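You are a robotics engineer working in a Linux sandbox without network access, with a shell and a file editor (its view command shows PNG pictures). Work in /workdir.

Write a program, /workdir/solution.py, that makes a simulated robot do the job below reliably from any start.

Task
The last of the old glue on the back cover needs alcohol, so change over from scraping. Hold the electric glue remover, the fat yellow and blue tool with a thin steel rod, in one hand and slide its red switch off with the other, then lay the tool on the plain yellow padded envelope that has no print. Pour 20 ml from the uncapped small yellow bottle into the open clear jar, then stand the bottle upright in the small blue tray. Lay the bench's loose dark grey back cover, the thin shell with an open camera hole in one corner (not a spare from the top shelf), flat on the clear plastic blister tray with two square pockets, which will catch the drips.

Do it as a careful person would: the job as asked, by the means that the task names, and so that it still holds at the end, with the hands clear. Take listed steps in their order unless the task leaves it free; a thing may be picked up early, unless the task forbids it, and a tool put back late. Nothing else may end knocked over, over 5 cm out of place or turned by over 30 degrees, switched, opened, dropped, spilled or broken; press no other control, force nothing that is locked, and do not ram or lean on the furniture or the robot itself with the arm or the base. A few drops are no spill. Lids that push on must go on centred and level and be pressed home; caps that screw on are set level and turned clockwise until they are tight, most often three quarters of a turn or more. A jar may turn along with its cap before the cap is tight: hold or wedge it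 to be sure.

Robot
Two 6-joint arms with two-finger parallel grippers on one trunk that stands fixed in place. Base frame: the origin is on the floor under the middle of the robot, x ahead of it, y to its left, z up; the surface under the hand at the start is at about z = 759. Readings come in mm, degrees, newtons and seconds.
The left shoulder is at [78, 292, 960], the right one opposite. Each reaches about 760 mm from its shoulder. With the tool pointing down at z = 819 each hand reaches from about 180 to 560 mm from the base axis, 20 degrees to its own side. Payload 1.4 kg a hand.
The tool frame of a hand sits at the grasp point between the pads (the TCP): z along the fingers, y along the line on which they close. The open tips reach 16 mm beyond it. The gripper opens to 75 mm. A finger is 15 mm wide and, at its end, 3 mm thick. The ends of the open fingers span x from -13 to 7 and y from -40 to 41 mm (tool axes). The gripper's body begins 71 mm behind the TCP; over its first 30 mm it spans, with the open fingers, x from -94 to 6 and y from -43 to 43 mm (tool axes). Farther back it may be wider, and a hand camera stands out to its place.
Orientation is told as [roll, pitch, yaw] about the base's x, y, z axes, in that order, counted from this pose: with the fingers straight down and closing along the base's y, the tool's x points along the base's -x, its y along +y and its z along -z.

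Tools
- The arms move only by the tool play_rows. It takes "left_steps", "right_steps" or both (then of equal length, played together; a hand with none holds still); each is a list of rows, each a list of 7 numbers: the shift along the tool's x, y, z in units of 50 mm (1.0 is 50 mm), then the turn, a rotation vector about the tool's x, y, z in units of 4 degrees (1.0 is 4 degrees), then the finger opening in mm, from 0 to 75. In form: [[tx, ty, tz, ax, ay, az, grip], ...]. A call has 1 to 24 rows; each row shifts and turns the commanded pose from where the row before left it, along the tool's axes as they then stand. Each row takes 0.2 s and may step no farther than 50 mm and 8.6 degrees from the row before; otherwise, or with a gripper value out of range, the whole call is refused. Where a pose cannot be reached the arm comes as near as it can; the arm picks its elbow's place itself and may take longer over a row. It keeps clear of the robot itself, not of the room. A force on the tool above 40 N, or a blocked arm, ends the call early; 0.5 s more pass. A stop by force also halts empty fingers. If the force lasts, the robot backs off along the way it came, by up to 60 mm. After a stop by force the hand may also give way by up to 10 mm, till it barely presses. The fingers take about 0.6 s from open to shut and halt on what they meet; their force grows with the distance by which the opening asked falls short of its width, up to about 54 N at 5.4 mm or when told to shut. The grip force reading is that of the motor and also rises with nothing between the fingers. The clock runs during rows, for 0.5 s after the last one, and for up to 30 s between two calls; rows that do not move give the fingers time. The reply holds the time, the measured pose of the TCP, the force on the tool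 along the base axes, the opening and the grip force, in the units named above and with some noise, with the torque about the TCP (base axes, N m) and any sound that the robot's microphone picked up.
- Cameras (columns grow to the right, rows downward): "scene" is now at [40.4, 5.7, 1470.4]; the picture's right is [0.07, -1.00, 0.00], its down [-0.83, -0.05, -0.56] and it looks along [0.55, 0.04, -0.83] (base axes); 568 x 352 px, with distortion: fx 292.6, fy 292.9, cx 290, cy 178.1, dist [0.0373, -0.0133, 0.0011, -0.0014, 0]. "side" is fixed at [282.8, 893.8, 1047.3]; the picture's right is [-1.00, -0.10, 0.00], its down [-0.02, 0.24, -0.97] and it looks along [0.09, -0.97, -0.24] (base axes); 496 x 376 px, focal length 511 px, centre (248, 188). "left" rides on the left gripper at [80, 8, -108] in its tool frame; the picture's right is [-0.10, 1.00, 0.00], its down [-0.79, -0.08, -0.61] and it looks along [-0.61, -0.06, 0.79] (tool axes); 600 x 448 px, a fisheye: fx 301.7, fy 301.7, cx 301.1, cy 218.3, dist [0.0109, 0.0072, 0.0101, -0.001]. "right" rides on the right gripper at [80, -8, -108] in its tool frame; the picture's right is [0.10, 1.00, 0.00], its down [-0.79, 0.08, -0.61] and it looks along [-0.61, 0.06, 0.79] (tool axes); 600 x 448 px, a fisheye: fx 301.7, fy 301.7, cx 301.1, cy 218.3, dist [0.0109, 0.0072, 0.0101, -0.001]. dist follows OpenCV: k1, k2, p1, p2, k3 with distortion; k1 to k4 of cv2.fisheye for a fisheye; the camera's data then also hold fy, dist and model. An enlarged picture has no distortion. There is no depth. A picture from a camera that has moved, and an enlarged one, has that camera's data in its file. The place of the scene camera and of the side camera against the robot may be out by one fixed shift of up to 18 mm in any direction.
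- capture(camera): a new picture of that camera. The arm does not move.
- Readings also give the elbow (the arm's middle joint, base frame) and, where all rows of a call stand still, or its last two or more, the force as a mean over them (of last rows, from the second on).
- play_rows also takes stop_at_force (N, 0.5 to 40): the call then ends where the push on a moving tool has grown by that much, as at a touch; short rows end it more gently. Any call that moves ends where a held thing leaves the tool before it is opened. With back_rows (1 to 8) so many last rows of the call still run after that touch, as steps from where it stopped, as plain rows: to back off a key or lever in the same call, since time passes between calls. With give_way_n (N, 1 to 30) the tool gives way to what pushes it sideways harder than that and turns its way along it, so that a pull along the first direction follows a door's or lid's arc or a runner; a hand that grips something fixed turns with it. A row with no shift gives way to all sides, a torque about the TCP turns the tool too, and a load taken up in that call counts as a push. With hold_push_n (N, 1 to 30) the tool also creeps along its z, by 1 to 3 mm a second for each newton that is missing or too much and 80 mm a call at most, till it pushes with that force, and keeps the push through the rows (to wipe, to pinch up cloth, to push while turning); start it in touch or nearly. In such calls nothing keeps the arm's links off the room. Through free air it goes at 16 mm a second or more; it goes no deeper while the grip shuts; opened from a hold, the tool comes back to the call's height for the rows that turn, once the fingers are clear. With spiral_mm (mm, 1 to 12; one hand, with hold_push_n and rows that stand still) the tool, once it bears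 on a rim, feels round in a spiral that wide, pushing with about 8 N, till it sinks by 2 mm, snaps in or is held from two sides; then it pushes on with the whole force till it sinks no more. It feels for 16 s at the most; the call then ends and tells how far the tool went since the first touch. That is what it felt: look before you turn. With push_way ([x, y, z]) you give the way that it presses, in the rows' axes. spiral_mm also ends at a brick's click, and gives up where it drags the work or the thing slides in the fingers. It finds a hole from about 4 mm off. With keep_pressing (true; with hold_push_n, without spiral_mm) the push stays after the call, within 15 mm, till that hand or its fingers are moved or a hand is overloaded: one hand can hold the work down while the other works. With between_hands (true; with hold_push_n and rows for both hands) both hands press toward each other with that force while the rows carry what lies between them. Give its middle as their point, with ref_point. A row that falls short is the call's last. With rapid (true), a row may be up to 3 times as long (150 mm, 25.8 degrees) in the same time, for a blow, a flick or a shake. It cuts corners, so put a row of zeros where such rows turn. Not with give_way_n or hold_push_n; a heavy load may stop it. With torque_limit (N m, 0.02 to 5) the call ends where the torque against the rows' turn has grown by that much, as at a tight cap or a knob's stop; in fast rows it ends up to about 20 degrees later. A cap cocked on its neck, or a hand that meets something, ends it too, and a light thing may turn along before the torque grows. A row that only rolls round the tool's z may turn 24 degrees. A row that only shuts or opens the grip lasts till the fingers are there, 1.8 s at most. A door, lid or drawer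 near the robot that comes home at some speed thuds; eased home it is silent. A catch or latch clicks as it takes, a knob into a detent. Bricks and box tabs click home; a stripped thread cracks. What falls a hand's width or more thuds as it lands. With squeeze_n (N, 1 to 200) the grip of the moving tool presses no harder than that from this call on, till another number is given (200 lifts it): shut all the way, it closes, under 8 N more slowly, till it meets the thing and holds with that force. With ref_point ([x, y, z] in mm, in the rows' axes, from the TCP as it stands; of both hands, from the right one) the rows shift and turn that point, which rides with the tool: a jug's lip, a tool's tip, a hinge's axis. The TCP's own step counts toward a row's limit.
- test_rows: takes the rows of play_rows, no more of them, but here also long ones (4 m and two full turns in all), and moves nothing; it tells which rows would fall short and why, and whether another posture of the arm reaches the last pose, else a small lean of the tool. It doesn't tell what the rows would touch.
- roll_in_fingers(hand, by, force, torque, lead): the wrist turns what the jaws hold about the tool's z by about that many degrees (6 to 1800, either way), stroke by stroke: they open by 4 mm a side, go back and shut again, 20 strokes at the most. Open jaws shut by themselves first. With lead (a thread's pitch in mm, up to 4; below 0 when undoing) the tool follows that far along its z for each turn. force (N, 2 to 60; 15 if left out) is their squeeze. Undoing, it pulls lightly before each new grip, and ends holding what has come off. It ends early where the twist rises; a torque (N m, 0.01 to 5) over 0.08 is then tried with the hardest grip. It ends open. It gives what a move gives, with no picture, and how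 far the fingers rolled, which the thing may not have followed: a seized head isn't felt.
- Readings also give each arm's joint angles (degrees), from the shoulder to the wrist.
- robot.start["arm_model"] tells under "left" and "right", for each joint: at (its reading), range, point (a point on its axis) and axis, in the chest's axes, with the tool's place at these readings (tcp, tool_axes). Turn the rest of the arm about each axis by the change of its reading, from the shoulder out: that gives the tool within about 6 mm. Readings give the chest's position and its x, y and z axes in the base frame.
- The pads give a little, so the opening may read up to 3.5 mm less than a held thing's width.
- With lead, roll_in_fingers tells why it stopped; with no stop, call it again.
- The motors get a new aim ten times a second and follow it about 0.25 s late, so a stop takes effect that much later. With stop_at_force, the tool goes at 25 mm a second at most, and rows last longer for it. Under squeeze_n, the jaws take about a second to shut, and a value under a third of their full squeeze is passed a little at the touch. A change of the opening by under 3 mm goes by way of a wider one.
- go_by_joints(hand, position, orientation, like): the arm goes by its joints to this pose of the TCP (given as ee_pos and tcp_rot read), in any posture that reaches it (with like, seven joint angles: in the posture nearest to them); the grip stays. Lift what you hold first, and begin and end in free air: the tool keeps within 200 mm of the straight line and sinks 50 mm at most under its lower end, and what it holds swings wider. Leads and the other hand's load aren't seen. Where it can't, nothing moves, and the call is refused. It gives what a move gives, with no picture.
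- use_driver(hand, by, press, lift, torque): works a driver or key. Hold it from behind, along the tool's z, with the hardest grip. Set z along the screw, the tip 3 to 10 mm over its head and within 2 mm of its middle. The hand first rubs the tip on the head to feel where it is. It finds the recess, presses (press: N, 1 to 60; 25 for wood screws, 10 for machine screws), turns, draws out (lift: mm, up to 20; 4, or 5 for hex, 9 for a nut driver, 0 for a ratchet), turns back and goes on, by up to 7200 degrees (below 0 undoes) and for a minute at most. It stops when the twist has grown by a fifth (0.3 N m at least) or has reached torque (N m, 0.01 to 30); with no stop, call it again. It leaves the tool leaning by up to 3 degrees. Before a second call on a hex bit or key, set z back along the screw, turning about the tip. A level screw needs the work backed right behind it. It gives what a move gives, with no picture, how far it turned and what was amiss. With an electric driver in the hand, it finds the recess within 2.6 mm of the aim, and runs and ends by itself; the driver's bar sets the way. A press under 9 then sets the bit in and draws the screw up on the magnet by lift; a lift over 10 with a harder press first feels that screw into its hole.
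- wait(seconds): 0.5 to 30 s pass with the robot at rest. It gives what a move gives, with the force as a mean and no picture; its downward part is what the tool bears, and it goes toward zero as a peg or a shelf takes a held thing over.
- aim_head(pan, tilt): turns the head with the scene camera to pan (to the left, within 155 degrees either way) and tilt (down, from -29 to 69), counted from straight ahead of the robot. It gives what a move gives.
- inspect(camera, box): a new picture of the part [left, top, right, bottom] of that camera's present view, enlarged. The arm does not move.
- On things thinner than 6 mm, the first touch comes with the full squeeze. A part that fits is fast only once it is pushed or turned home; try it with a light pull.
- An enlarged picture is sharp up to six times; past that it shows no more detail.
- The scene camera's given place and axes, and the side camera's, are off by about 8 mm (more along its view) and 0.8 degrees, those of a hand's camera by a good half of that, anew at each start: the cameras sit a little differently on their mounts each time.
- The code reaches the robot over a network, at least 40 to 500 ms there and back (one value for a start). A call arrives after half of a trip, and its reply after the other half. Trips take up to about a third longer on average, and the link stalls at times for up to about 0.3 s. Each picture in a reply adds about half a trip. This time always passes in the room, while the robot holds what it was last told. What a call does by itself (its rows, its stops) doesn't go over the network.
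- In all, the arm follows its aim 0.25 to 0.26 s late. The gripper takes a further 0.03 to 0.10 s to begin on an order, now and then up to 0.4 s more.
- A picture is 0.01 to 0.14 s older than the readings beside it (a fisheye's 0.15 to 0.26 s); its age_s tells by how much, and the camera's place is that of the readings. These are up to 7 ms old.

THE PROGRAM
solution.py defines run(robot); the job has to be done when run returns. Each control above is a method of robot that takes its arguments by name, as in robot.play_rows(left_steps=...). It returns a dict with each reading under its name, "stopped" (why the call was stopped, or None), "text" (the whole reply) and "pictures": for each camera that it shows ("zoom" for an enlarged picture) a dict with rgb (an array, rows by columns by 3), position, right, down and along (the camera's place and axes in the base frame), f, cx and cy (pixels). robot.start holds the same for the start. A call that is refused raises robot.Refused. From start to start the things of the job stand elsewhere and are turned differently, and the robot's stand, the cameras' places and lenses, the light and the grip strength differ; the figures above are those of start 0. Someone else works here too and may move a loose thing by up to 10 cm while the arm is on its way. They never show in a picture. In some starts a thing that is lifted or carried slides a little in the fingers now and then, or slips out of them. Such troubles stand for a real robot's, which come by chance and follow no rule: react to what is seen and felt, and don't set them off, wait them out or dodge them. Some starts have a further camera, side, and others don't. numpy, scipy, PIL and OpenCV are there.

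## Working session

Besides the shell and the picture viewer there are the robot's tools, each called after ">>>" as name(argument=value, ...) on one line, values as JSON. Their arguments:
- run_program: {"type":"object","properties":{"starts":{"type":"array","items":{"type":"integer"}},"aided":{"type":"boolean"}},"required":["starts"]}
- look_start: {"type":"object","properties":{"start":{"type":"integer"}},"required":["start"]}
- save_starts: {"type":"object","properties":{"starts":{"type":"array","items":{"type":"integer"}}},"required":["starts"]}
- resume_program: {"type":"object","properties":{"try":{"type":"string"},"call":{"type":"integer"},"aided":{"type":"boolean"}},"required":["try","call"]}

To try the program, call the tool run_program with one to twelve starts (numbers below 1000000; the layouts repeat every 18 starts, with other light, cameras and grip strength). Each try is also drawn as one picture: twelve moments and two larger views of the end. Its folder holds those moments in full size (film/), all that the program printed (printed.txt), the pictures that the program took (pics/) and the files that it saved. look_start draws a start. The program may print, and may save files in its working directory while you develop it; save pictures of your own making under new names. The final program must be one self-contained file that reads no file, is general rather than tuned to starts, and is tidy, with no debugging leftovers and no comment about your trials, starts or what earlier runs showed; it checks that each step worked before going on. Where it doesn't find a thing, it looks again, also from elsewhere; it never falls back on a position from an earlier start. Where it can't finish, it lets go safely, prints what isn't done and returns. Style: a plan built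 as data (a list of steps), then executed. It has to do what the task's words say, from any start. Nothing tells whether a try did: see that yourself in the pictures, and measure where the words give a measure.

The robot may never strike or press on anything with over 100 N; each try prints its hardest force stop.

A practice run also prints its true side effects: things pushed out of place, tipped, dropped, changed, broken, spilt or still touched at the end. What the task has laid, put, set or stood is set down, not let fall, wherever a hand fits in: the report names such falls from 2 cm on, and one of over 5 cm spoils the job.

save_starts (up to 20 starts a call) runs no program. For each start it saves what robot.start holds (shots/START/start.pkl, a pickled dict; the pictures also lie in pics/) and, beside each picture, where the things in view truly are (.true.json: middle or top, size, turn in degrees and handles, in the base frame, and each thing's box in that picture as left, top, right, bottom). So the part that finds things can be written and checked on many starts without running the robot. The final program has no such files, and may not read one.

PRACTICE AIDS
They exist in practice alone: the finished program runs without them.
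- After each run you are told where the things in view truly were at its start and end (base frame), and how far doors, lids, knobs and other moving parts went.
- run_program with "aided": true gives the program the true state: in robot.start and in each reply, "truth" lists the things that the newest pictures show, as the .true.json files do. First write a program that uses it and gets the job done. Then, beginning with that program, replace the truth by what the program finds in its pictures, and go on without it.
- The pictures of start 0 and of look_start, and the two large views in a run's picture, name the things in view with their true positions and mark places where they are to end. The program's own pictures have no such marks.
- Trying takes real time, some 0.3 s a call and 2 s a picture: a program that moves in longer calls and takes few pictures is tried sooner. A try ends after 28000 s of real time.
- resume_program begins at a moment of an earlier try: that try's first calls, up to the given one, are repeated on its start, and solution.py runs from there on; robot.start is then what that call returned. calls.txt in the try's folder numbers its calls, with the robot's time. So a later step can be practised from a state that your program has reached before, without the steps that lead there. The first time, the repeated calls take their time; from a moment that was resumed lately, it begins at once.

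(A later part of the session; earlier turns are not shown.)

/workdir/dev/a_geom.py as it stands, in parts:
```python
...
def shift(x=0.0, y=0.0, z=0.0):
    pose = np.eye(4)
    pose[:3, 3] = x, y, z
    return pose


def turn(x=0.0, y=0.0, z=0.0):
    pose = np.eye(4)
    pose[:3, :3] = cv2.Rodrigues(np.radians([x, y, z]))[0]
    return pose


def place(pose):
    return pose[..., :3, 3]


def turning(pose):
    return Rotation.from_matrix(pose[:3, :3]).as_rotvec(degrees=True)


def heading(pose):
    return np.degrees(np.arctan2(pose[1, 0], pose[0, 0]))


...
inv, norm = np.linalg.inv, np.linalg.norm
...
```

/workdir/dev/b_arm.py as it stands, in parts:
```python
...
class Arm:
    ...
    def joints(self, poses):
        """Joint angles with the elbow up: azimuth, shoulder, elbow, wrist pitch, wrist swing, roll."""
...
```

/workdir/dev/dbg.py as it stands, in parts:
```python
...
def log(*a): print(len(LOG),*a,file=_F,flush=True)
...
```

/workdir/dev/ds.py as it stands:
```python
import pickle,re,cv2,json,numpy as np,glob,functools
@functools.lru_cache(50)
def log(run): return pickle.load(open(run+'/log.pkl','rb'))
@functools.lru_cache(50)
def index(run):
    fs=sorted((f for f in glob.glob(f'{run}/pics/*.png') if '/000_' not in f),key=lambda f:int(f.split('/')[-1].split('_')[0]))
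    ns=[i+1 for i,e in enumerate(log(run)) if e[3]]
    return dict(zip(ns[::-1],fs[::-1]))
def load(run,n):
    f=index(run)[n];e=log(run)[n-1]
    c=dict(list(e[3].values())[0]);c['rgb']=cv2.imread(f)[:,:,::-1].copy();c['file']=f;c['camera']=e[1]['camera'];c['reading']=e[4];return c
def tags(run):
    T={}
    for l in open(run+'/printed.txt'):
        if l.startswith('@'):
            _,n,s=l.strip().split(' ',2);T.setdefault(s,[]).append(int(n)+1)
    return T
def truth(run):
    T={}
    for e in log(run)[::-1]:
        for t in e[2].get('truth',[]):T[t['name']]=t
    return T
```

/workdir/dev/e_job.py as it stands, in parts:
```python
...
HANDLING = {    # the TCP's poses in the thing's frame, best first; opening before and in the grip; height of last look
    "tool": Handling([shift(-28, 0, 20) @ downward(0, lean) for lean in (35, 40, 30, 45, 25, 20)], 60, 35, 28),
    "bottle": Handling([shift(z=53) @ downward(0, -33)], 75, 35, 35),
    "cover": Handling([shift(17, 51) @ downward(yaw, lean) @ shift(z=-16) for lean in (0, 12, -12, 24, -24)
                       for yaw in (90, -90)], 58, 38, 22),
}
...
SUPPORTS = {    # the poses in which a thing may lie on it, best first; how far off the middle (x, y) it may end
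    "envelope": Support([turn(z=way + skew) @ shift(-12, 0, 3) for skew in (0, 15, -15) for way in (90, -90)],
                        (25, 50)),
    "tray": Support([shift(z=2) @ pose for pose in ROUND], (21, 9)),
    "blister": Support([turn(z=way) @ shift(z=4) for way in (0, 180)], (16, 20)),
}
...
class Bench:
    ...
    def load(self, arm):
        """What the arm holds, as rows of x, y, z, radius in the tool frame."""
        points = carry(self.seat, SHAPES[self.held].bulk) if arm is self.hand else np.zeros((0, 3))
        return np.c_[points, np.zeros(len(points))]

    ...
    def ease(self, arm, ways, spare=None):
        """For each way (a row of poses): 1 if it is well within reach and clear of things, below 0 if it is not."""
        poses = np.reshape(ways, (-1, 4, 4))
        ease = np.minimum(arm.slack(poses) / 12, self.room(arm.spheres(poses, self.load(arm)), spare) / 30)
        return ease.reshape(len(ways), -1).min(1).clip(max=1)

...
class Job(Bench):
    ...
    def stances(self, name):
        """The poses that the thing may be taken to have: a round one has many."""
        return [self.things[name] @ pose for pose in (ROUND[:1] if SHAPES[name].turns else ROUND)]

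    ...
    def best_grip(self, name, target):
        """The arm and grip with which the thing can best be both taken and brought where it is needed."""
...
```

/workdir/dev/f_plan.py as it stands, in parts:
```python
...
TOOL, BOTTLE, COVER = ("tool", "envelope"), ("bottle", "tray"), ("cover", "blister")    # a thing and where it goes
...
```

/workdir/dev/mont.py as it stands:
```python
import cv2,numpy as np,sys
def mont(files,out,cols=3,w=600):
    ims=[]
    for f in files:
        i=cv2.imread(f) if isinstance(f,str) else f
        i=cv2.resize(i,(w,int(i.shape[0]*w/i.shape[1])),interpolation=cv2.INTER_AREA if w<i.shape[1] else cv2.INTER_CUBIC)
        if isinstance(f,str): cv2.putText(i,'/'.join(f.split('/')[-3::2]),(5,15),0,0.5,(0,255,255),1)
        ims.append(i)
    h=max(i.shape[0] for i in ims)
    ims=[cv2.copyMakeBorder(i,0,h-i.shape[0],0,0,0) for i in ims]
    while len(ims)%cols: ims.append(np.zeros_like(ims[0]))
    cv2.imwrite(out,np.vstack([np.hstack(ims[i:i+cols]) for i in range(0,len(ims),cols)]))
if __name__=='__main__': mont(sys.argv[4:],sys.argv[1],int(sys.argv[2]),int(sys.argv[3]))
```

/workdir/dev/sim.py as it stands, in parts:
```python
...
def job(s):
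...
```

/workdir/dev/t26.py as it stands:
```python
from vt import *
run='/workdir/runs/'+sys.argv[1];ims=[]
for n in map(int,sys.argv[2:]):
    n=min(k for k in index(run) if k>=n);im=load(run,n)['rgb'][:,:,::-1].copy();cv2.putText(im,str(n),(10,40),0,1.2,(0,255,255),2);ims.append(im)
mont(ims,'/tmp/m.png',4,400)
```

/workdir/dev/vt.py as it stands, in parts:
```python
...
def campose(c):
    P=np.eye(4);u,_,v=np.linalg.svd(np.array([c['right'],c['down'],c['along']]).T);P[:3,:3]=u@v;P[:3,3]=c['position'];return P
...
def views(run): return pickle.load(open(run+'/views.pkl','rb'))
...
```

```bash
cd /workdir/dev; python3 sm.py 010_start6 010_start14 010_start20 | grep -v "POUR\|TAKE" | cut -c1-330; awk '$1>=13 && $1<=41' ../runs/010_start9/log.txt | grep -v "tool[-0-9]\|>>" | cut -c1-135 | head -44
```

```text
010_start14  S.971.911.94.92.70.82
  34 SWITCH_OFF too:ch.86 too:se.64 <swi F> too:se.48 <swi F> <low 6.3> <lam T> <lam F> too:se.58 <swi T> too:se.54 <swi T>
  66 LAY env:sp.93@4 too:ch.75 env:sp.93@-1 too:ch.70 env:sp.90@-1 <low 1.9> env:sp.86@-2 too:sp.99@8 env:sp.91@-1
  224 LAY tra:sp1@-6 bot:ch.76 tra:sp1@-2 bot:ch.76 tra:sp.82@-1 <low -14.9> tra:sp.90@-2 bot:sp.82@-1 tra:sp.97@-1
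  289 LAY bli:sp.95@4 cov:ch.93 bli:sp.95@15 cov:ch.83 bli:sp.30@12 <low -3.7> bli:sp.49@12 cov:sp.99@15 bli:sp.56@18.62@13
010_start20  S.941.931.91.96.68.81
  30 SWITCH_OFF too:ch.58 too:se.75 <swi F> too:se.72 <swi F> <low -0.9> <lam T> <lam F> too:se.74 <swi T> too:se.72 <swi T>
  67 LAY env:sp.93@-6 too:ch.65 env:sp.92@-2 too:ch.63 env:sp.91@-1 <low 1.3> env:sp.91@-2 too:sp.98@8 env:sp.92@-1
  232 LAY tra:sp.99@5 bot:ch.77 tra:sp1@2 bot:ch.77 tra:sp.63@4 <low 0.8> tra:sp.95@0 bot:sp.84@4 tra:sp.98@4
  285 LAY bli:sp.96@-2 cov:ch1 bli:sp.73@3 cov:ch.95 bli:sp.28@-2 <low -0.3> bli:sp.78@-2 cov:sp.94@5 bli:sp.93@0
010_start6  S.951.871.94.91.64.78
  30 SWITCH_OFF too:ch.85 too:se.63 <swi F> too:se.62 <swi F> <low -12.6> <lam T> <lam F> too:se.70 <swi F> too:se.60 <swi F> <low -13.1> <lam F> too:se.68 <swi F> too:se.63 <swi F> <low -14.1> <lam F> too:se.70 <swi T> too:se.66 <swi T>
  140 LAY env:sp.97@-8 too:ch.74 env:sp.96@1 too:ch.70 env:sp.91@2 <low 2.2> env:sp.95@2 too:sp.98@12 env:sp.91@2
  306 LAY tra:sp1@-2 bot:ch.76 tra:sp.80@-6 bot:ch.78 tra:sp.78@-5 <low -17.5> tra:sp.90@-6 bot:sp.83@-5 tra:sp.99@-5
  373 LAY bli:sp.84@16 cov:ch.95 bli:sp.63@16 cov:ch.95 bli:sp.37@9 <low -7.7> bli:sp.78@10 cov:sp.98@15 bli:sp.95@12
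13 see envelope survey 0.87 [443.9 221.9 769.1] tilt [ 0.1 -1. ] yaw 80.1 ('d', [-6.1, 191.9, 10.1])
13 see cover survey 1.00 [ 401.5 -341.6  760.6] tilt [-0.5 -0. ] yaw -43.0 ('d', [-48.5, -371.6, 1.6])
13 see blister survey 0.90 [ 566.1 -317.2  762.1] tilt [ 0.8 -0.3] yaw 174.1 ('d', [116.1, -347.2, 3.1])
13 see tray survey 1.00 [392.7 -26.4 767.5] tilt [-0.4 -0.8] yaw 74.3 ('d', [-57.3, -56.4, 8.5])
13 see jar survey 0.97 [433.1  71.5 763.1] tilt [-0.6 -0.5] yaw 2.0 ('d', [-16.9, 41.5, 4.1])
13 see bottle survey 0.95 [491.6  -7.8 762.2] tilt [-0.3 -0.8] yaw 1.2 ('d', [41.6, -37.8, 3.2])
13 see cap survey 0.67 [595.7 367.7 754.7] tilt [-0.5 -0.2] yaw -2.6 ('d', [145.7, 337.7, -4.3])
13 see tool survey 0.90 [667.6  90.1 767.6] tilt [-1.7 -2. ] yaw -37.6 ('d', [217.6, 60.1, 8.6])
14    mv l travel 13 at [611.6 141.8 910.1] lag [-2.   2.9  1.1] [0.5 0.3 0.2] F [-10.4, 2.9, -0.4] w 60.2 0.1 t 40.5
15 see tool spot 0.98 [677.   82.5 758.1] tilt [ 1.1 -0.9] yaw -41.2 ('d', [1.6, -8.7, -0.9])
16    mv l settle 4 at [656.8 103.1 858.8] lag [0.7 3.1 3.6] [-0.1 -0.6  0.7] F [-13.2, 2.8, -0.2] w 60.2 0.1 t 51.5
17    mv l settle 1 at [659.2  98.5 851.9] lag [1.3 2.4 4.3] [-0.1 -0.4  0.6] F [-14.2, 3.2, 0.7] w 60.2 0.0 t 52.3
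18 see tool spot 0.98 [683.8  79.5 758.9] tilt [0.3 0.7] yaw -41.8 ('d', [3.9, -0.8, -1.5])
19    mv l settle 2 at [663.4  96.4 814.7] lag [ 1.8 -0.3  7.8] [ 0.1 -0.4  0.3] F [-8.4, 1.8, 0.2] w 60.2 0.2 t 56.1
20    mv l settle 1 at [663.3  98.  806.7] lag [ 1.8 -1.2  6.9] [-0.  -0.5  0.1] F [-7.9, 1.6, 1.4] w 60.2 0.1 t 56.9
21 see tool spot 0.86 [684.5  84.  756.8] tilt [0.1 0.7] yaw -41.2 ('d', [0.3, 3.4, -2.0])
22    mv l settle 1 at [663.4 103.3 799.7] lag [ 1.6 -0.4  7.2] [ 0.2 -0.3 -0. ] F [-6.6, 1.2, 2.1] w 60.2 0.1 t 60.1
23    mv l settle 3 at [664.7 101.6 781.4] lag [ 2.8 -1.8  9.6] [-0.  -0.7  0.1] F [6.6, -1.6, -0.3] w 60.2 0.1 t 61.3
24    mv l settle 1 at [663.2 103.5 775.8] lag [ 2.4 -1.1  8.3] [-0.2 -0.7  0.2] F [0.9, -0.5, 1.0] w 60.2 0.1 t 62.1
25    mv l grip 3 at [663.8 103.2 775.4] lag [ 3.  -1.4  7.9] [-0.3 -0.8  0. ] F [2.2, -0.4, 2.7] w 34.4 56.9 t 63.5
26    mv l take 5 at [658.8 103.4 778. ] lag [ -2.   -1.2 -14.5] [ 0.1  0.5 -0. ] F [-4.0, 0.2, -1.5] w 34.4 56.6 t 65.1
27 see tool check_hold 0.25 [680.2  83.6 758.9] tilt [2.5 1.4] yaw -41.4 
27 see tool check_hold 0.34 [682.2  83.3 754.9] tilt [ 5.9 -1.2] yaw -39.1 ('d', [2.5, -1.1, -3.4])
27    grip [-28.6   0.2  19.2] z [ 40.6   0.  -40.4] y [-0.1 57.3 -0.1]
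28   # play_rows stopped in row 4 (left hand): the held thing left the tool; the commanded pose is now the measured one []
28    mv l take 4 at [658.9 104.1 829.3] lag [0. 0. 0.] [-0. -0.  0.] F [-0.9, 0.5, 0.3] w 0.2 43.6 t 70.0
29    mv l grip 3 at [658.8 104.1 829.4] lag [-0.1  0.   0.1] [-0. -0.  0.] F [0.6, -0.3, -0.2] w 75.0 0.0 t 71.6
29 !! check_hold Trouble('the tool is not in the hand')
29 !! take Trouble('the tool is not in the hand')
30    mv l travel 9 at [618.9 136.4 907.9] lag [-2.2 -0.4 -1.1] [0.1 0.7 0.1] F [1.9, 0.4, 0.0] w 59.8 0.1 t 74.2
31 see tool spot 0.98 [685.5  80.2 778.8] tilt [-2.2  0.7] yaw -45.2 ('d', [5.8, -5.0, 19.8])
32    mv l settle 3 at [662.5 106.4 876.8] lag [-0.8  2.3  3. ] [0.2 0.4 0.7] F [-5.8, 1.5, -0.4] w 59.8 0.1 t 105.5
33    mv l settle 1 at [667.9 101.  875.1] lag [1.7 2.6 8.4] [-0.  -0.4  0.7] F [-4.3, 0.5, 1.6] w 59.8 0.1 t 106.5
34    mv l settle 1 at [663.6 101.4 861.7] lag [-0.7  3.8  0.7] [0.  0.1 0.7] F [5.2, -1.2, 0.0] w 59.8 0.1 t 107.4
35    mv l settle 1 at [665.5  98.6 867.5] lag [-0.7  2.2  0.1] [0.1 0.3 0.5] F [-9.7, 2.0, -0.7] w 59.8 0.0 t 108.1
36 see tool spot 0.00 [711.5  95.9 759.9] tilt [ 1.2 -3.2] yaw -43.9 ('d', [26.0, 15.7, -18.9])
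36 !! take Trouble('the tool is no longer where it was seen')
37    mv l travel 5 at [624.7 135.6 872.1] lag [ -5.8   0.  -16.7] [0.4 2.3 0.2] F [1.9, -1.6, -1.2] w 59.8 0.1 t 122.3
38 see tool spot 0.98 [691.2  78.  787.7] tilt [-3.5  1.5] yaw -45.0 ('d', [5.8, -2.2, 8.9])
39    mv l settle 3 at [669.9 104.3 888.6] lag [-2.7  2.7 -5.3] [ 0.2  1.  -0. ] F [-1.1, 0.8, -0.1] w 59.8 0.1 t 153.6
40    mv l settle 1 at [667.8 103.4 868.4] lag [0. 0. 0.] [ 0. -0.  0.] F [6.6, -0.2, -2.7] w 59.8 0.1 t 154.4
41 see tool spot 0.16 [708.6  80.7 786. ] tilt [-0.7 -2.4] yaw -60.7 ('d', [17.4, 2.7, -1.7])
41 !! take Trouble('the tool is no longer where it was seen')
41 !! take Trouble('there is no clear way within reach')
```

```bash
cd /workdir/dev; awk '$1>=30 && $1<=41' ../runs/010_start9/log.txt | grep "tool[-0-9]" | cut -c1-100 | awk '$5>0.6'; R=../runs/010_start9; python3 mont.py /tmp/m.png 4 400 $R/v015_tool.jpg $R/v018_tool.jpg $R/v027_tool.jpg $R/v031_tool.jpg $R/v036_tool.jpg $R/v038_tool.jpg $R/v041_tool.jpg
```

```text
(no output)
```

View /tmp/m.png

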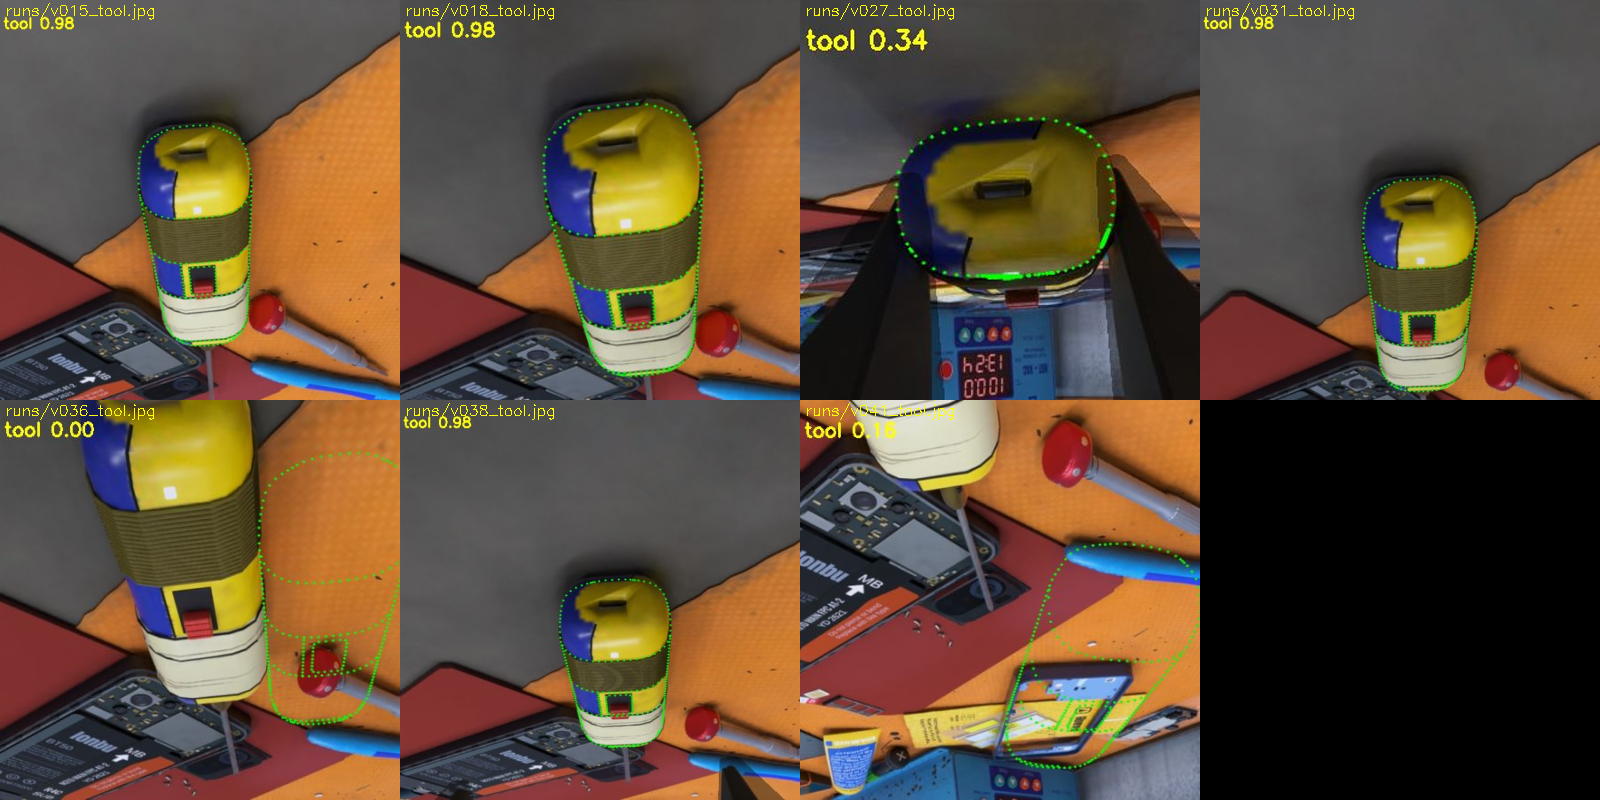

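```bash
cd /workdir/dev; cat > t32.py <<'E'
from vt import *
run='/workdir/runs/010_start9';L=pickle.load(open(run+'/log.pkl','rb'))
for V in views(run):
    if V['name']=='tool' and V['n']>13 and V['n']<42:
        c=L[V['n']-1][3]['zoom'];P=campose(c);r=L[V['n']-1][4]
        print(V['n'],place(V['pose']).round(1),(place(P)-place(V['pose'])).round(1),turning(P@inv(V['pose'])).round(1),L[V['n']-1][1]['box'],round(c['f']),round(c['cx']),round(c['cy']),r['left_joint angles'],r['left_tcp_rot'],place(V['guess']).round() if V['guess'] is not None else '')
E
python3 t32.py
```

```text
15 [516.6 224.2 926.7] [-5.7  3.7  4.4] [-0.2  0.2 -0.2] [211, 0, 365, 120] 948 353 888 [12.5, 42.1, 0.0, 71.0, 25.1, 73.0, -18.5] [0.3, -44.5, -37.6] [675.  91. 759.]
18 [569.8 187.1 867.4] [-4.9  4.7  7.7] [ 0.6  1.2 -0.1] [202, 0, 367, 147] 881 364 807 [15.3, 63.7, 0.0, 44.1, 31.6, 72.4, -19.3] [-0.1, -43.6, -41.1] [680.  80. 760.]
21 [575.2 187.9 821.8] [-4.3  5.   7. ] [ 0.1  1.5 -0.1] [226, 89, 360, 202] 1248 337 624 [14.9, 68.1, 0.0, 45.9, 25.4, 71.1, -19.8] [-0.9, -44.0, -41.4] [684.  81. 759.]
27 [569.9 192.1 795.5] [-4.5  5.1  6.7] [-0.5  1.8 -0.1] [218, 157, 373, 248] 1127 322 362 [14.4, 69.8, 0.0, 48.8, 21.9, 70.6, -19.1] [-2.7, -43.2, -39.4] 
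27 [569.9 192.1 795.5] [-4.5  5.1  6.7] [-0.5  1.8 -0.1] [218, 157, 373, 248] 1127 322 362 [14.4, 69.8, 0.0, 48.8, 21.9, 70.6, -19.1] [-2.7, -43.2, -39.4] [680.  84. 758.]
31 [529.9 225.2 924.6] [-6.5  5.4  3.4] [-0.5  2.1 -0.1] [214, 0, 371, 121] 931 335 875 [12.0, 46.8, 0.0, 62.6, 31.3, 69.2, -21.2] [-2.2, -43.6, -39.8] [680.  85. 759.]
36 [583.  193.5 883.6] [-3.1  5.4  7.1] [-0.6  1.3 -0.1] [202, 0, 369, 151] 870 359 794 [14.2, 71.0, 0.0, 26.0, 43.9, 68.0, -22.7] [-1.9, -43.9, -44.1] [685.  80. 779.]
38 [542.1 229.8 891.7] [-5.7  5.8  4.2] [-0.4  2.1 -0.1] [213, 51, 391, 178] 886 296 642 [11.4, 52.8, 0.0, 59.0, 31.9, 66.5, -24.7] [-3.5, -42.2, -42.6] [685.  80. 779.]
41 [585.3 198.2 885.2] [-3.   5.3  8.1] [-0.6  1.1 -0.1] [201, 22, 364, 165] 927 372 747 [13.7, 74.7, 0.0, 18.2, 48.5, 67.8, -23.2] [-2.0, -43.6, -44.0] [691.  78. 788.]
```

```bash
cd /workdir/dev; python3 sm.py 010_start21 010_start23 | grep -v "POUR\|SWI" | cut -c1-250 | grep -v "too:\|bot:"|head -20; awk '$1>=284 && $1<=292' ../runs/010_start21/log.txt | grep -v ">>" | cut -c1-135 | head -14;  grep "13 see blis\|13 see cover" ../runs/010_start21/log.txt | cut -c1-90; awk '$1>=244 && $1<=256' ../runs/010_start23/log.txt | grep -v ">>" | cut -c1-135
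```

```text
010_start21  S.981.941.95.92.64.83
  271 TAKE cov:sp1@11@0.98@-3 <low 2.8> cov:ch.89.90
  292 LAY !!lay Trouble('there is no clear way within reach')
  292 LAY !!lay Trouble('there is no clear way within reach')
  292 LAY !!lay Trouble('there is no clear way within reach')
  292 LAY !!lay Trouble('there is no clear way within reach')
  292 LAY !!lay Trouble('there is no clear way within reach') <low 15.9>
010_start23  S.971.951.95.96.70.81
  243 TAKE cov:sp1@41@01@0 <low 42.9> !!check_hold Trouble('the cover is not in the hand') !!take Trouble('the cover is not in the hand')
  256 TAKE cov:sp1@-51@-2.92@-6 <low 6.5> !!check_hold Trouble('the cover is not in the hand') !!take Trouble('the cover is not in the hand')
  274 TAKE cov:sp1@11@-01@-0 <low 1.5> !!check_hold Trouble('the cover is not in the hand') !!take Trouble('the cover is not in the hand')
  293 TAKE cov:sp1@-1.96@-8.91@-5 <low 4.4> !!check_hold Trouble('the cover is not in the hand') !!take Trouble('the cover is not in the hand')
  312 TAKE cov:sp1@-5.92@-5.97@-6 <low 22.6> !!check_hold Trouble('the cover is not in the hand') !!take Trouble('the cover is not in the hand')
284    mv r lower 1 at [263.6 -69.5 779.8] lag [-0.4 -1.   0.1] [-0.2  0.4 -0.2] F [-3.5, -1.2, 2.6] w 57.7 0.0 t 384.6
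285    mv r lower 1 at [263.5 -69.5 779.3] lag [-1.2 -1.4  1.6] [-0.3  0.6 -0.2] F [-1.4, -1.1, 2.1] w 57.7 0.1 t 385.4
286    mv r lower 1 at [264.5 -69.3 778.9] lag [-1.  -1.7  3.2] [-0.3  0.8 -0.3] F [3.2, 1.3, 3.7] w 57.7 0.1 t 386.2
287    mv r lower 1 at [264.2 -69.1 778.7] lag [-1.5 -1.8  5. ] [-0.4  1.  -0.4] F [-1.9, -1.2, 5.7] w 57.7 0.5 t 387.1
287 lowered 2.8
288    mv r grip 3 at [264.2 -69.7 778.7] lag [-1.5 -2.4  5. ] [-0.4  1.   0. ] F [-0.5, -0.5, 4.7] w 37.2 58.1 t 388.5
289    mv r take 5 at [262.3 -71.  790.8] lag [-3.4 -3.7 -7.9] [-0.7  1.5  0. ] F [0.4, -0.3, -2.5] w 37.2 58.6 t 390.1
290 see cover check_hold 0.89 [ 303.2 -101.1  775.2] tilt [-4.   0.6] yaw 74.2 
290    grip [17.9 46.3 18.8] z [ -1.1  16.5 -54.9] y [57.3 -0.  -1.1]
291    mv r take 4 at [262.8 -71.  841.2] lag [-2.9 -3.7 -7.5] [-0.7  1.4  0. ] F [0.5, 1.0, -2.3] w 37.2 58.6 t 391.9
292 see cover check_hold 0.90 [ 303.7 -101.1  825.8] tilt [-4.2  0.8] yaw 74.1 
292    grip [17.8 46.3 18.8] z [ -0.9  16.6 -54.8] y [57.3 -0.  -0.9]
292 !! lay Trouble('there is no clear way within reach')
292 !! lay Trouble('there is no clear way within reach')
13 see cover survey 1.00 [ 297.7 -120.   759.2] tilt [-0.7  0.8] yaw 72.4 ('d', [-152.3, -
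13 see blister survey 0.94 [ 474.8 -308.3  760.2] tilt [-0.4  1.3] yaw 88.8 ('d', [24.8, -
244    mv r travel 8 at [ 274.5 -229.2  905.6] lag [1.9 1.8 0.6] [0.2 0.3 0.7] F [5.4, 2.4, -0.4] w 58.3 0.0 t 334.2
245 see cover spot 1.00 [ 250.3 -236.6  762.7] tilt [1.6 0.3] yaw 170.6 ('d', [-39.2, -3.7, 3.7])
246    mv r settle 4 at [ 232.1 -279.9  852.1] lag [ 0.3 -0.3 -1.1] [-0.3  0.2  0.1] F [3.7, 1.5, 1.2] w 58.3 0.1 t 345.2
247    mv r settle 1 at [ 231.6 -283.7  848.8] lag [ 2.4 -1.  -0.7] [-0.7 -0.3 -0.1] F [-0.6, 2.8, 2.9] w 58.3 0.0 t 346.0
248    mv r settle 1 at [ 229.1 -283.5  847.7] lag [ 2.  -1.3 -1.1] [-0.4 -0.4 -0.1] F [-1.3, 0.9, 0.4] w 58.3 0.1 t 346.8
249 see cover spot 1.00 [ 252.  -241.1  759.2] tilt [0.3 1. ] yaw 170.8 ('d', [-2.4, -5.4, -2.8])
250    mv r settle 2 at [ 227.5 -283.7  818.4] lag [0. 0. 0.] [-0.  0.  0.] F [0.3, 0.7, 1.4] w 58.3 0.1 t 349.6
251 see cover spot 1.00 [ 252.5 -239.9  759.5] tilt [-0.2  0.2] yaw 170.8 ('d', [0.0, -0.3, -0.6])
252    mv r settle 2 at [ 227.4 -283.7  818.4] lag [0. 0. 0.] [0. 0. 0.] F [-0.6, 0.0, 1.5] w 58.3 0.1 t 352.3
253    mv r lower 2 at [ 227.4 -283.7  818.1] lag [0. 0. 0.] [-0.  0.  0.] F [-1.0, -1.1, 2.0] w 58.3 0.0 t 353.1
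253 lowered 42.9
254    mv r grip 3 at [ 226.7 -284.3  817.6] lag [-0.7 -0.6 -0.5] [ 0.   0.3 -0.2] F [0.5, 0.1, 0.3] w 0.0 39.4 t 355.1
255    mv r take 5 at [ 223.7 -284.3  838.6] lag [-3.7 -0.6 -4.5] [ 0.2  0.9 -0.2] F [-1.6, 0.7, -2.7] w 0.0 39.7 t 356.6
256    mv r grip 3 at [ 224.2 -284.8  839.2] lag [-3.2 -1.1 -3.9] [ 0.2  0.8 -0.3] F [0.4, 1.4, -1.4] w 74.7 0.1 t 358.2
256 !! check_hold Trouble('the cover is not in the hand')
256 !! take Trouble('the cover is not in the hand')
```

```bash
cd /workdir/dev; python3 - <<'E'
import pickle
for r in('010_start23','010_start21','010_start20','010_start6','010_start14'):
  L=pickle.load(open('/workdir/runs/%s/log.pkl'%r,'rb'));k=0
  for n,l in enumerate(L):
    for t in l[2]['text'].split('\n'):
        if 'short' in t and k<7:k+=1;print(r[-2:],n+1,t[t.index('('):][:150],l[2][t.split()[0]+'_joint angles'],l[2][t.split()[0]+'_ee_pos'])
print(pickle.load(open('../shots/0/start.pkl','rb'))['arm_model']['right'].keys())
print([(j['range']) for j in pickle.load(open('../shots/0/start.pkl','rb'))['arm_model']['right']['joints']])
E
awk '$1>=262 && $1<=274' ../runs/010_start23/log.txt | grep -v ">>" | cut -c1-135
```

```text
23 250 (row 2: the arm would meet the robot's body; short by 14.0 mm and 0.0 degrees) [-11.3, -14.1, 0.0, 156.9, 34.4, 88.4, 86.9] [227.5, -283.7, 818.4]
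23 252 (row 1: the arm would meet the robot's body; short by 12.0 mm and 1.0 degrees) [-11.3, -14.1, 0.0, 156.9, 34.4, 88.4, 86.9] [227.4, -283.7, 818.4]
23 253 (row 1: the arm would meet the robot's body; short by 4.0 mm and 0.0 degrees) [-10.9, -14.1, 0.0, 156.9, 34.4, 88.8, 87.3] [227.4, -283.7, 818.1]
23 321 (row 1: the arm would meet the robot's body; short by 7.0 mm and 0.0 degrees) [36.0, 23.5, 0.0, 136.7, 42.1, 101.1, -32.6] [207.4, -261.1, 790.6]
23 322 (row 1: the arm would meet the robot's body; short by 5.0 mm and 0.0 degrees) [36.0, 23.5, 0.0, 136.7, 42.1, 101.1, -32.6] [207.4, -261.1, 790.6]
21 240 (row 11: joint 6 at its end (1 is at the shoulder); short by 7.0 mm and 6.0 degrees) [44.2, 38.2, 0.0, 83.3, 30.3, 70.8, 117.6] [387.0, 145.2, 908.0]
20 231 (row 12: joint 6 at its end (1 is at the shoulder); short by 5.0 mm and 3.0 degrees) [17.4, 19.9, 0.0, 111.9, 28.9, 62.1, 117.3] [425.5, 67.4, 904.7]
dict_keys(['at', 'range', 'point', 'axis', 'slides', 'tcp', 'tool_axes'])
262 see cover spot 1.00 [ 261.4 -222.7  756.7] tilt [-5.1 -1.2] yaw 171.6 ('d', [-6.1, 6.0, 2.6])
263    mv r settle 2 at [ 239.  -268.5  798. ] lag [ 1.3 -2.6 -1.6] [-0.  -0.1  0.4] F [0.5, -1.2, 2.5] w 57.8 0.0 t 381.3
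264    mv r settle 1 at [ 236.6 -267.7  794.3] lag [ 0.1 -2.8 -2. ] [0.  0.1 0.2] F [-0.5, 0.4, -1.0] w 57.8 0.0 t 382.1
265 see cover spot 0.92 [ 256.  -222.   753.1] tilt [-0.   1.3] yaw 172.0 ('d', [-5.4, 0.7, -3.6])
266    mv r settle 1 at [ 233.  -266.   786.7] lag [ 0.2 -1.9 -1. ] [ 0.3 -0.1 -0.1] F [-0.5, -1.3, 3.4] w 57.8 0.0 t 384.6
267    mv r settle 1 at [ 231.4 -266.4  785.1] lag [-0.9 -1.5 -0.8] [ 0.2  0.2 -0.1] F [0.7, -0.1, 0.5] w 57.8 0.1 t 385.4
268    mv r lower 2 at [ 232.8 -266.1  779.1] lag [-0.1 -1.  -0.3] [ 0.3  0.2 -0.2] F [-0.3, 0.6, 2.6] w 57.8 0.1 t 386.4
269    mv r lower 1 at [ 233.1 -266.1  776.4] lag [ 0.4 -0.6  1.1] [ 0.3  0.2 -0.3] F [0.6, 1.6, 4.6] w 57.5 0.0 t 387.2
270    mv r lower 1 at [ 233.2 -265.9  776. ] lag [0.9 0.1 3.8] [ 0.3  0.2 -0.2] F [-0.3, 1.5, 8.4] w 57.5 0.1 t 388.0
271    mv r lower 1 at [ 233.9 -265.7  775.3] lag [2.  0.8 6. ] [ 0.3 -0.  -0.2] F [-0.2, 2.0, 12.1] w 57.2 0.0 t 388.8
271 lowered 6.5
272    mv r grip 3 at [ 239.  -267.8  775.3] lag [ 7.1 -1.3  6. ] [-0.6 -1.3  0.4] F [0.0, 0.4, 9.3] w 0.0 39.9 t 390.3
273    mv r take 5 at [ 229.  -270.6  791.6] lag [-2.9 -4.1 -2.7] [-0.5  0.8  0.1] F [1.4, 0.6, -2.7] w 0.0 39.6 t 391.9
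274    mv r grip 3 at [ 229.3 -270.1  792. ] lag [-2.6 -3.6 -2.3] [-0.4  0.7  0.1] F [1.5, 1.5, -1.5] w 74.7 0.1 t 393.5
274 !! check_hold Trouble('the cover is not in the hand')
274 !! take Trouble('the cover is not in the hand')Traceback (most recent call last):
  File "<stdin>", line 8, in <module>
KeyError: 'joints'
```

```bash
cd /workdir/dev; R=../runs/010_start23; grep "see cover" $R/log.txt | cut -c1-120 | tail -15; awk '$1>=283 && $1<=292' $R/log.txt | grep -v ">>\|see" | cut -c1-135; python3 mont.py /tmp/m.png 4 400 $(ls $R/v2[4-9]*_cover.jpg $R/v3*_cover.jpg | head -12)
```

```text
245 see cover spot 1.00 [ 250.3 -236.6  762.7] tilt [1.6 0.3] yaw 170.6 ('d', [-39.2, -3.7, 3.7])
249 see cover spot 1.00 [ 252.  -241.1  759.2] tilt [0.3 1. ] yaw 170.8 ('d', [-2.4, -5.4, -2.8])
251 see cover spot 1.00 [ 252.5 -239.9  759.5] tilt [-0.2  0.2] yaw 170.8 ('d', [0.0, -0.3, -0.6])
259 see cover spot 1.00 [ 267.5 -228.7  754. ] tilt [-5.1 -0.2] yaw 171.9 ('d', [19.7, 11.5, -5.0])
262 see cover spot 1.00 [ 261.4 -222.7  756.7] tilt [-5.1 -1.2] yaw 171.6 ('d', [-6.1, 6.0, 2.6])
265 see cover spot 0.92 [ 256.  -222.   753.1] tilt [-0.   1.3] yaw 172.0 ('d', [-5.4, 0.7, -3.6])
276 see cover spot 1.00 [ 264.2 -224.3  760.3] tilt [-3.7 -1.5] yaw 166.4 ('d', [13.7, 2.8, 1.3])
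279 see cover spot 1.00 [ 258.9 -226.3  758.8] tilt [-5.4 -0.5] yaw 166.2 ('d', [-5.3, -1.9, -1.5])
282 see cover spot 1.00 [ 253.4 -225.   758.9] tilt [-5.6 -0.3] yaw 166.6 ('d', [-5.6, 1.3, 0.2])
295 see cover spot 1.00 [ 262.2 -223.5  758.3] tilt [-4.5 -1.3] yaw 164.6 ('d', [14.9, 4.5, -0.7])
298 see cover spot 0.96 [ 249.2 -222.8  750.6] tilt [1.8 0.3] yaw 166.3 ('d', [-13.0, 0.7, -7.6])
301 see cover spot 0.91 [ 244.2 -221.7  753.7] tilt [-1. -2.] yaw 166.1 ('d', [-5.0, 1.1, 3.1])
314 see cover spot 1.00 [ 248.1 -229.4  754.3] tilt [-5.6 -0.4] yaw 159.2 ('d', [5.9, -4.4, -4.7])
317 see cover spot 0.92 [ 238.9 -224.3  754.3] tilt [-0.2 -3.5] yaw 160.5 ('d', [-9.2, 5.1, 0.0])
320 see cover spot 0.97 [ 233.4 -222.4  753.4] tilt [-1.1 -2.1] yaw 160.8 ('d', [-5.4, 2.0, -0.9])
283    mv r settle 1 at [ 224.5 -271.   790.5] lag [ 0.3 -1.7 -0.4] [-0.   0.4 -0.3] F [1.7, 0.4, 0.7] w 57.7 0.0 t 414.2
284    mv r lower 2 at [ 225.  -270.5  783.9] lag [ 0.5 -1.4 -0.7] [ 0.1  0.2 -0.4] F [0.5, -0.3, 2.0] w 57.7 0.0 t 415.2
285    mv r lower 1 at [ 224.8 -270.8  781.4] lag [ 0.2 -1.6  0.4] [ 0.2  0.1 -0.4] F [-0.4, -0.2, 1.7] w 57.7 0.0 t 416.0
286    mv r lower 1 at [ 224.9 -270.5  778.6] lag [ 0.2 -1.4  0.2] [ 0.1  0.1 -0.4] F [0.0, -0.8, 3.1] w 57.7 0.0 t 416.8
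287    mv r lower 1 at [ 225.1 -270.6  777.1] lag [ 0.3 -1.4  0.7] [ 0.2 -0.1 -0.4] F [-0.8, -1.2, 4.8] w 57.5 0.0 t 417.6
288    mv r lower 1 at [ 225.5 -270.8  776.7] lag [ 0.7 -1.6  2.3] [ 0.2 -0.1 -0.5] F [-1.1, 0.2, 8.0] w 57.7 0.1 t 418.4
289    mv r lower 1 at [ 225.7 -270.6  776.8] lag [ 0.9 -1.4  4.4] [ 0.1 -0.2 -0.5] F [-1.6, -0.7, 10.5] w 57.7 0.1 t 419.1
290    mv r lower 1 at [ 225.8 -270.5  776.4] lag [ 1.  -1.3  6. ] [-0.  -0.2 -0.4] F [-2.5, 0.8, 13.6] w 57.4 0.1 t 419.9
290 lowered 1.5
291    mv r grip 3 at [ 235.6 -271.6  776.1] lag [10.8 -2.4  5.7] [-0.8 -2.1  0. ] F [-0.3, 1.0, 10.6] w 0.1 41.8 t 421.5
292    mv r take 5 at [ 220.5 -273.5  791. ] lag [-4.3 -4.3 -4.4] [-0.7  0.9  0.1] F [-0.4, 0.2, -2.2] w 0.1 41.9 t 423.1
```

View /tmp/m.png

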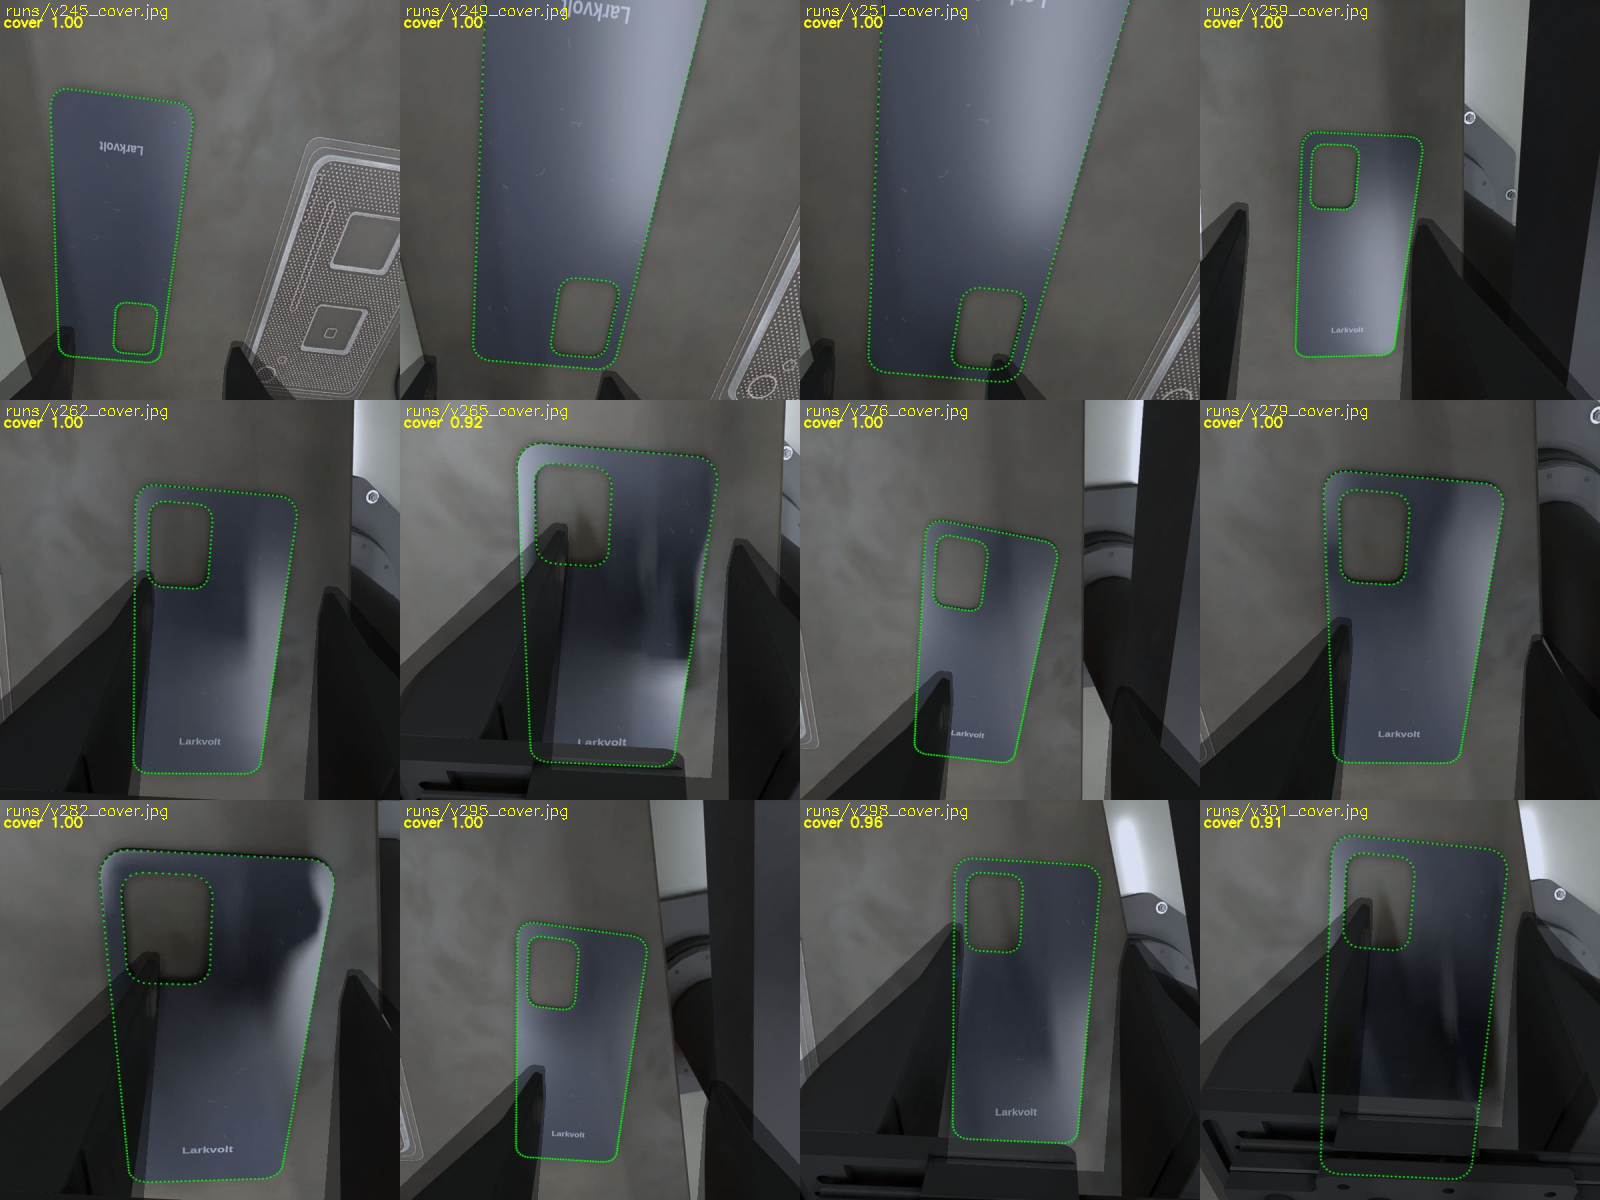

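```bash
cd /workdir/dev; cat > t33.py <<'E'
from sim import *
import sim
def table(J,name,target):
    uses=[[[shift(z=up)@p for up in(0,60)] for p in ps] for ps in(J.stances(name),[J.things[target]@r for r in SUPPORTS[target].rests])]
    return uses
J=sim.J=job(3);J.things['cover']=shift(297.7,-120,759)@turn(z=72.4);J.things['blister']=shift(474.8,-308.3,759)@turn(z=88.8)
U=table(J,'cover','blister')
for g in HANDLING['cover'].grips:
    print('%3.0f %3.0f'%(heading(g),np.degrees(np.arcsin(g[1,2]))),[ (a.name[0],[J.ease(a,np.array(w)@g,'cover').round(1).tolist() for w in U]) for a in J.arms])
a,g=J.best_grip('cover','blister');print(a.name,a.joints(np.array(U[1])[:,0]@g).round(),a.joints(np.array(U[0])[:,0]@g).round())
for s in range(18):
    J=sim.J=job(s);o=[]
    for name,target in(TOOL,COVER):
        a,g=J.best_grip(name,target);o.append([J.ease(a,np.array(w)@g,name).max().round(1) for w in table(J,name,target)])
    print(s,np.array(o).ravel(),end='; ')
E
python3 t33.py
```

```text
-90   0 [('l', [[-1.2], [-0.5, -0.5]]), ('r', [[-0.2], [-5.2, 0.5]])]
 90   0 [('l', [[0.4], [-0.5, -0.8]]), ('r', [[0.3], [1.0, -5.2]])]
-90  12 [('l', [[-1.6], [-0.7, -0.5]]), ('r', [[0.0], [-5.2, 1.0]])]
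 90 -12 [('l', [[-0.4], [-0.5, -1.1]]), ('r', [[-0.5], [1.0, -5.2]])]
-90 -12 [('l', [[-0.9], [-0.5, -0.6]]), ('r', [[-0.6], [-5.1, -1.2]])]
 90  12 [('l', [[0.3], [-0.6, -0.7]]), ('r', [[1.0], [1.0, -5.2]])]
-90  24 [('l', [[-2.1], [-1.3, -0.5]]), ('r', [[-0.7], [-5.2, 1.0]])]
 90 -24 [('l', [[-1.0], [-0.5, -1.4]]), ('r', [[-1.1], [1.0, -5.3]])]
-90 -24 [('l', [[-1.2], [-0.5, -1.2]]), ('r', [[-1.2], [-5.1, -1.9]])]
 90  24 [('l', [[-1.6], [-1.1, -0.7]]), ('r', [[0.7], [-0.6, -5.2]])]
right [[  1.  54.  76.  62.   0.   2.]
 [ -4.  37. 108.  23.   1. 178.]] [[ 35.  33. 117.  38.   9.  52.]]
0 [0.5 0.9 1.  1. ]; 1 [1. 1. 1. 1.]; 2 [1. 1. 1. 1.]; 3 [1. 1. 1. 1.]; 4 [1. 1. 1. 1.]; 5 [1.  1.  0.7 1. ]; 6 [1. 1. 1. 1.]; 7 [0.2 1.  1.  1. ]; 8 [1. 1. 1. 1.]; 9 [1.  1.  1.  0.8]; 10 [1. 1. 1. 1.]; 11 [1.  1.  0.9 1. ]; 12 [1. 1. 1. 1.]; 13 [1. 1. 1. 1.]; 14 [0.2 1.  1.  1. ]; 15 [1. 1. 1. 1.]; 16 [1. 1. 1. 1.]; 17 [1. 1. 1. 1.]; 
```

```bash
cd /workdir/dev; grep -h "see cap" ../runs/0{09,10}*/log.txt | cut -c1-56 | paste - - ; grep "mv r" ../runs/010_start21/log.txt | tail -12 | cut -c1-100 | sed -n '1p;4,6p'; python3 - <<'E'
import pickle
L=pickle.load(open('/workdir/runs/010_start21/log.pkl','rb'));print(L[290][2]['right_joint angles'],L[290][2]['right_tcp_rot'])
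E
```

```text
13 see cap survey 0.71 [549.6 498.4 756.7] tilt [0.  0.1	13 see cap survey 0.70 [482.7 444.1 754.7] tilt [-0.2  0
13 see cap survey 0.65 [500.6 469.6 756.6] tilt [ 0.3 -0	13 see cap survey 0.65 [560.8 441.  757.8] tilt [ 0.5 -0
13 see cap survey 0.67 [456.  489.6 757. ] tilt [ 0.3 -0	13 see cap survey 0.68 [595.8 368.  754.4] tilt [-0.3 -0
13 see cap survey 0.70 [548.8 497.7 757.6] tilt [-0.2  0	13 see cap survey 0.68 [498.7 468.9 755.2] tilt [ 0.2 -0
13 see cap survey 0.64 [491.8 431.1 757.1] tilt [ 0.1 -0	13 see cap survey 0.70 [471.2 453.2 757.4] tilt [-0.6  0
13 see cap survey 0.64 [461.9 497.6 755.4] tilt [-0.1  0	13 see cap survey 0.67 [595.7 367.7 754.7] tilt [-0.5 -0
293    mv r travel 2 at [264.8 -69.7 826.1] lag [-1.5 -1.4 -1.7] [-0.2  0.4 -0.2] F [-3.9, -1.6, 0.2
296    mv r lower 2 at [264.4 -69.3 797.7] lag [-1.4 -1.2 -0.1] [-0.2  0.7  0.2] F [-5.7, -2.1, 1.4]
297    mv r lower 2 at [266.4 -68.  788.4] lag [-0.6 -0.5  0.6] [-0.1  0.6  0.1] F [-2.5, -0.9, 1.4]
298    mv r lower 2 at [266.8 -67.4 780.9] lag [-0.2  0.3  3.1] [-0.   0.6  0.1] F [-1.7, 0.0, 2.1] 
[34.1, 29.4, 0.0, 106.0, 54.8, 74.6, 48.8] [2.4, 18.2, -15.8]
```

```bash
cd /workdir/dev; grep "lamp\|switch [TFN]\|lowered" ../runs/010_start6/log.txt | head -16 | cut -c1-60 | paste - - ; grep -h "lamp" ../runs/010_start{14,20,21,23}/log.txt | cut -c1-40 | paste - - - -; python3 t26.py 010_start6 $(grep "lamp" ../runs/010_start6/log.txt | cut -d' ' -f1) $(grep "switch [TF]" ../runs/010_start6/log.txt | cut -d' ' -f1 | sed -n '2p;4p;6p;8p')
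```

```text
38 switch F tip [42.1 12.  48.9]	41 switch F tip [23.9 -0.4 45.7]
57 lowered -12.6	61 lamp T tip [-4.1 -3.2 12.3]
63 lamp F tip [-8.8 -2.9 12. ]	67 switch F tip [44.7 -4.2 64.3]
70 switch F tip [25.8 -1.6 44.4]	88 lowered -13.1
94 lamp F tip [-12.6  -3.3  12. ]	98 switch F tip [45.6 -3.6 63.1]
102 switch F tip [25.2 -1.2 46.6]	121 lowered -14.1
130 lamp F tip [-19.5  -3.9  11.5]	135 switch T tip [44.2 -5.8 65.3]
138 switch T tip [25.2 -1.6 47.5]	160 lowered 2.2
55 lamp T tip [-2.2 -4.3 25.1]	57 lamp F tip [-8.3 -4.  25.8]	56 lamp T tip [-1.2 -3.4 23.6]	58 lamp F tip [-6.5 -4.2 23.7]
62 lamp T tip [-0.8 -3.5 23.2]	64 lamp F tip [-6.1 -3.5 23.5]	56 lamp T tip [-1.8 -4.2 22.4]	58 lamp F tip [-6.  -4.7 22.9]
```

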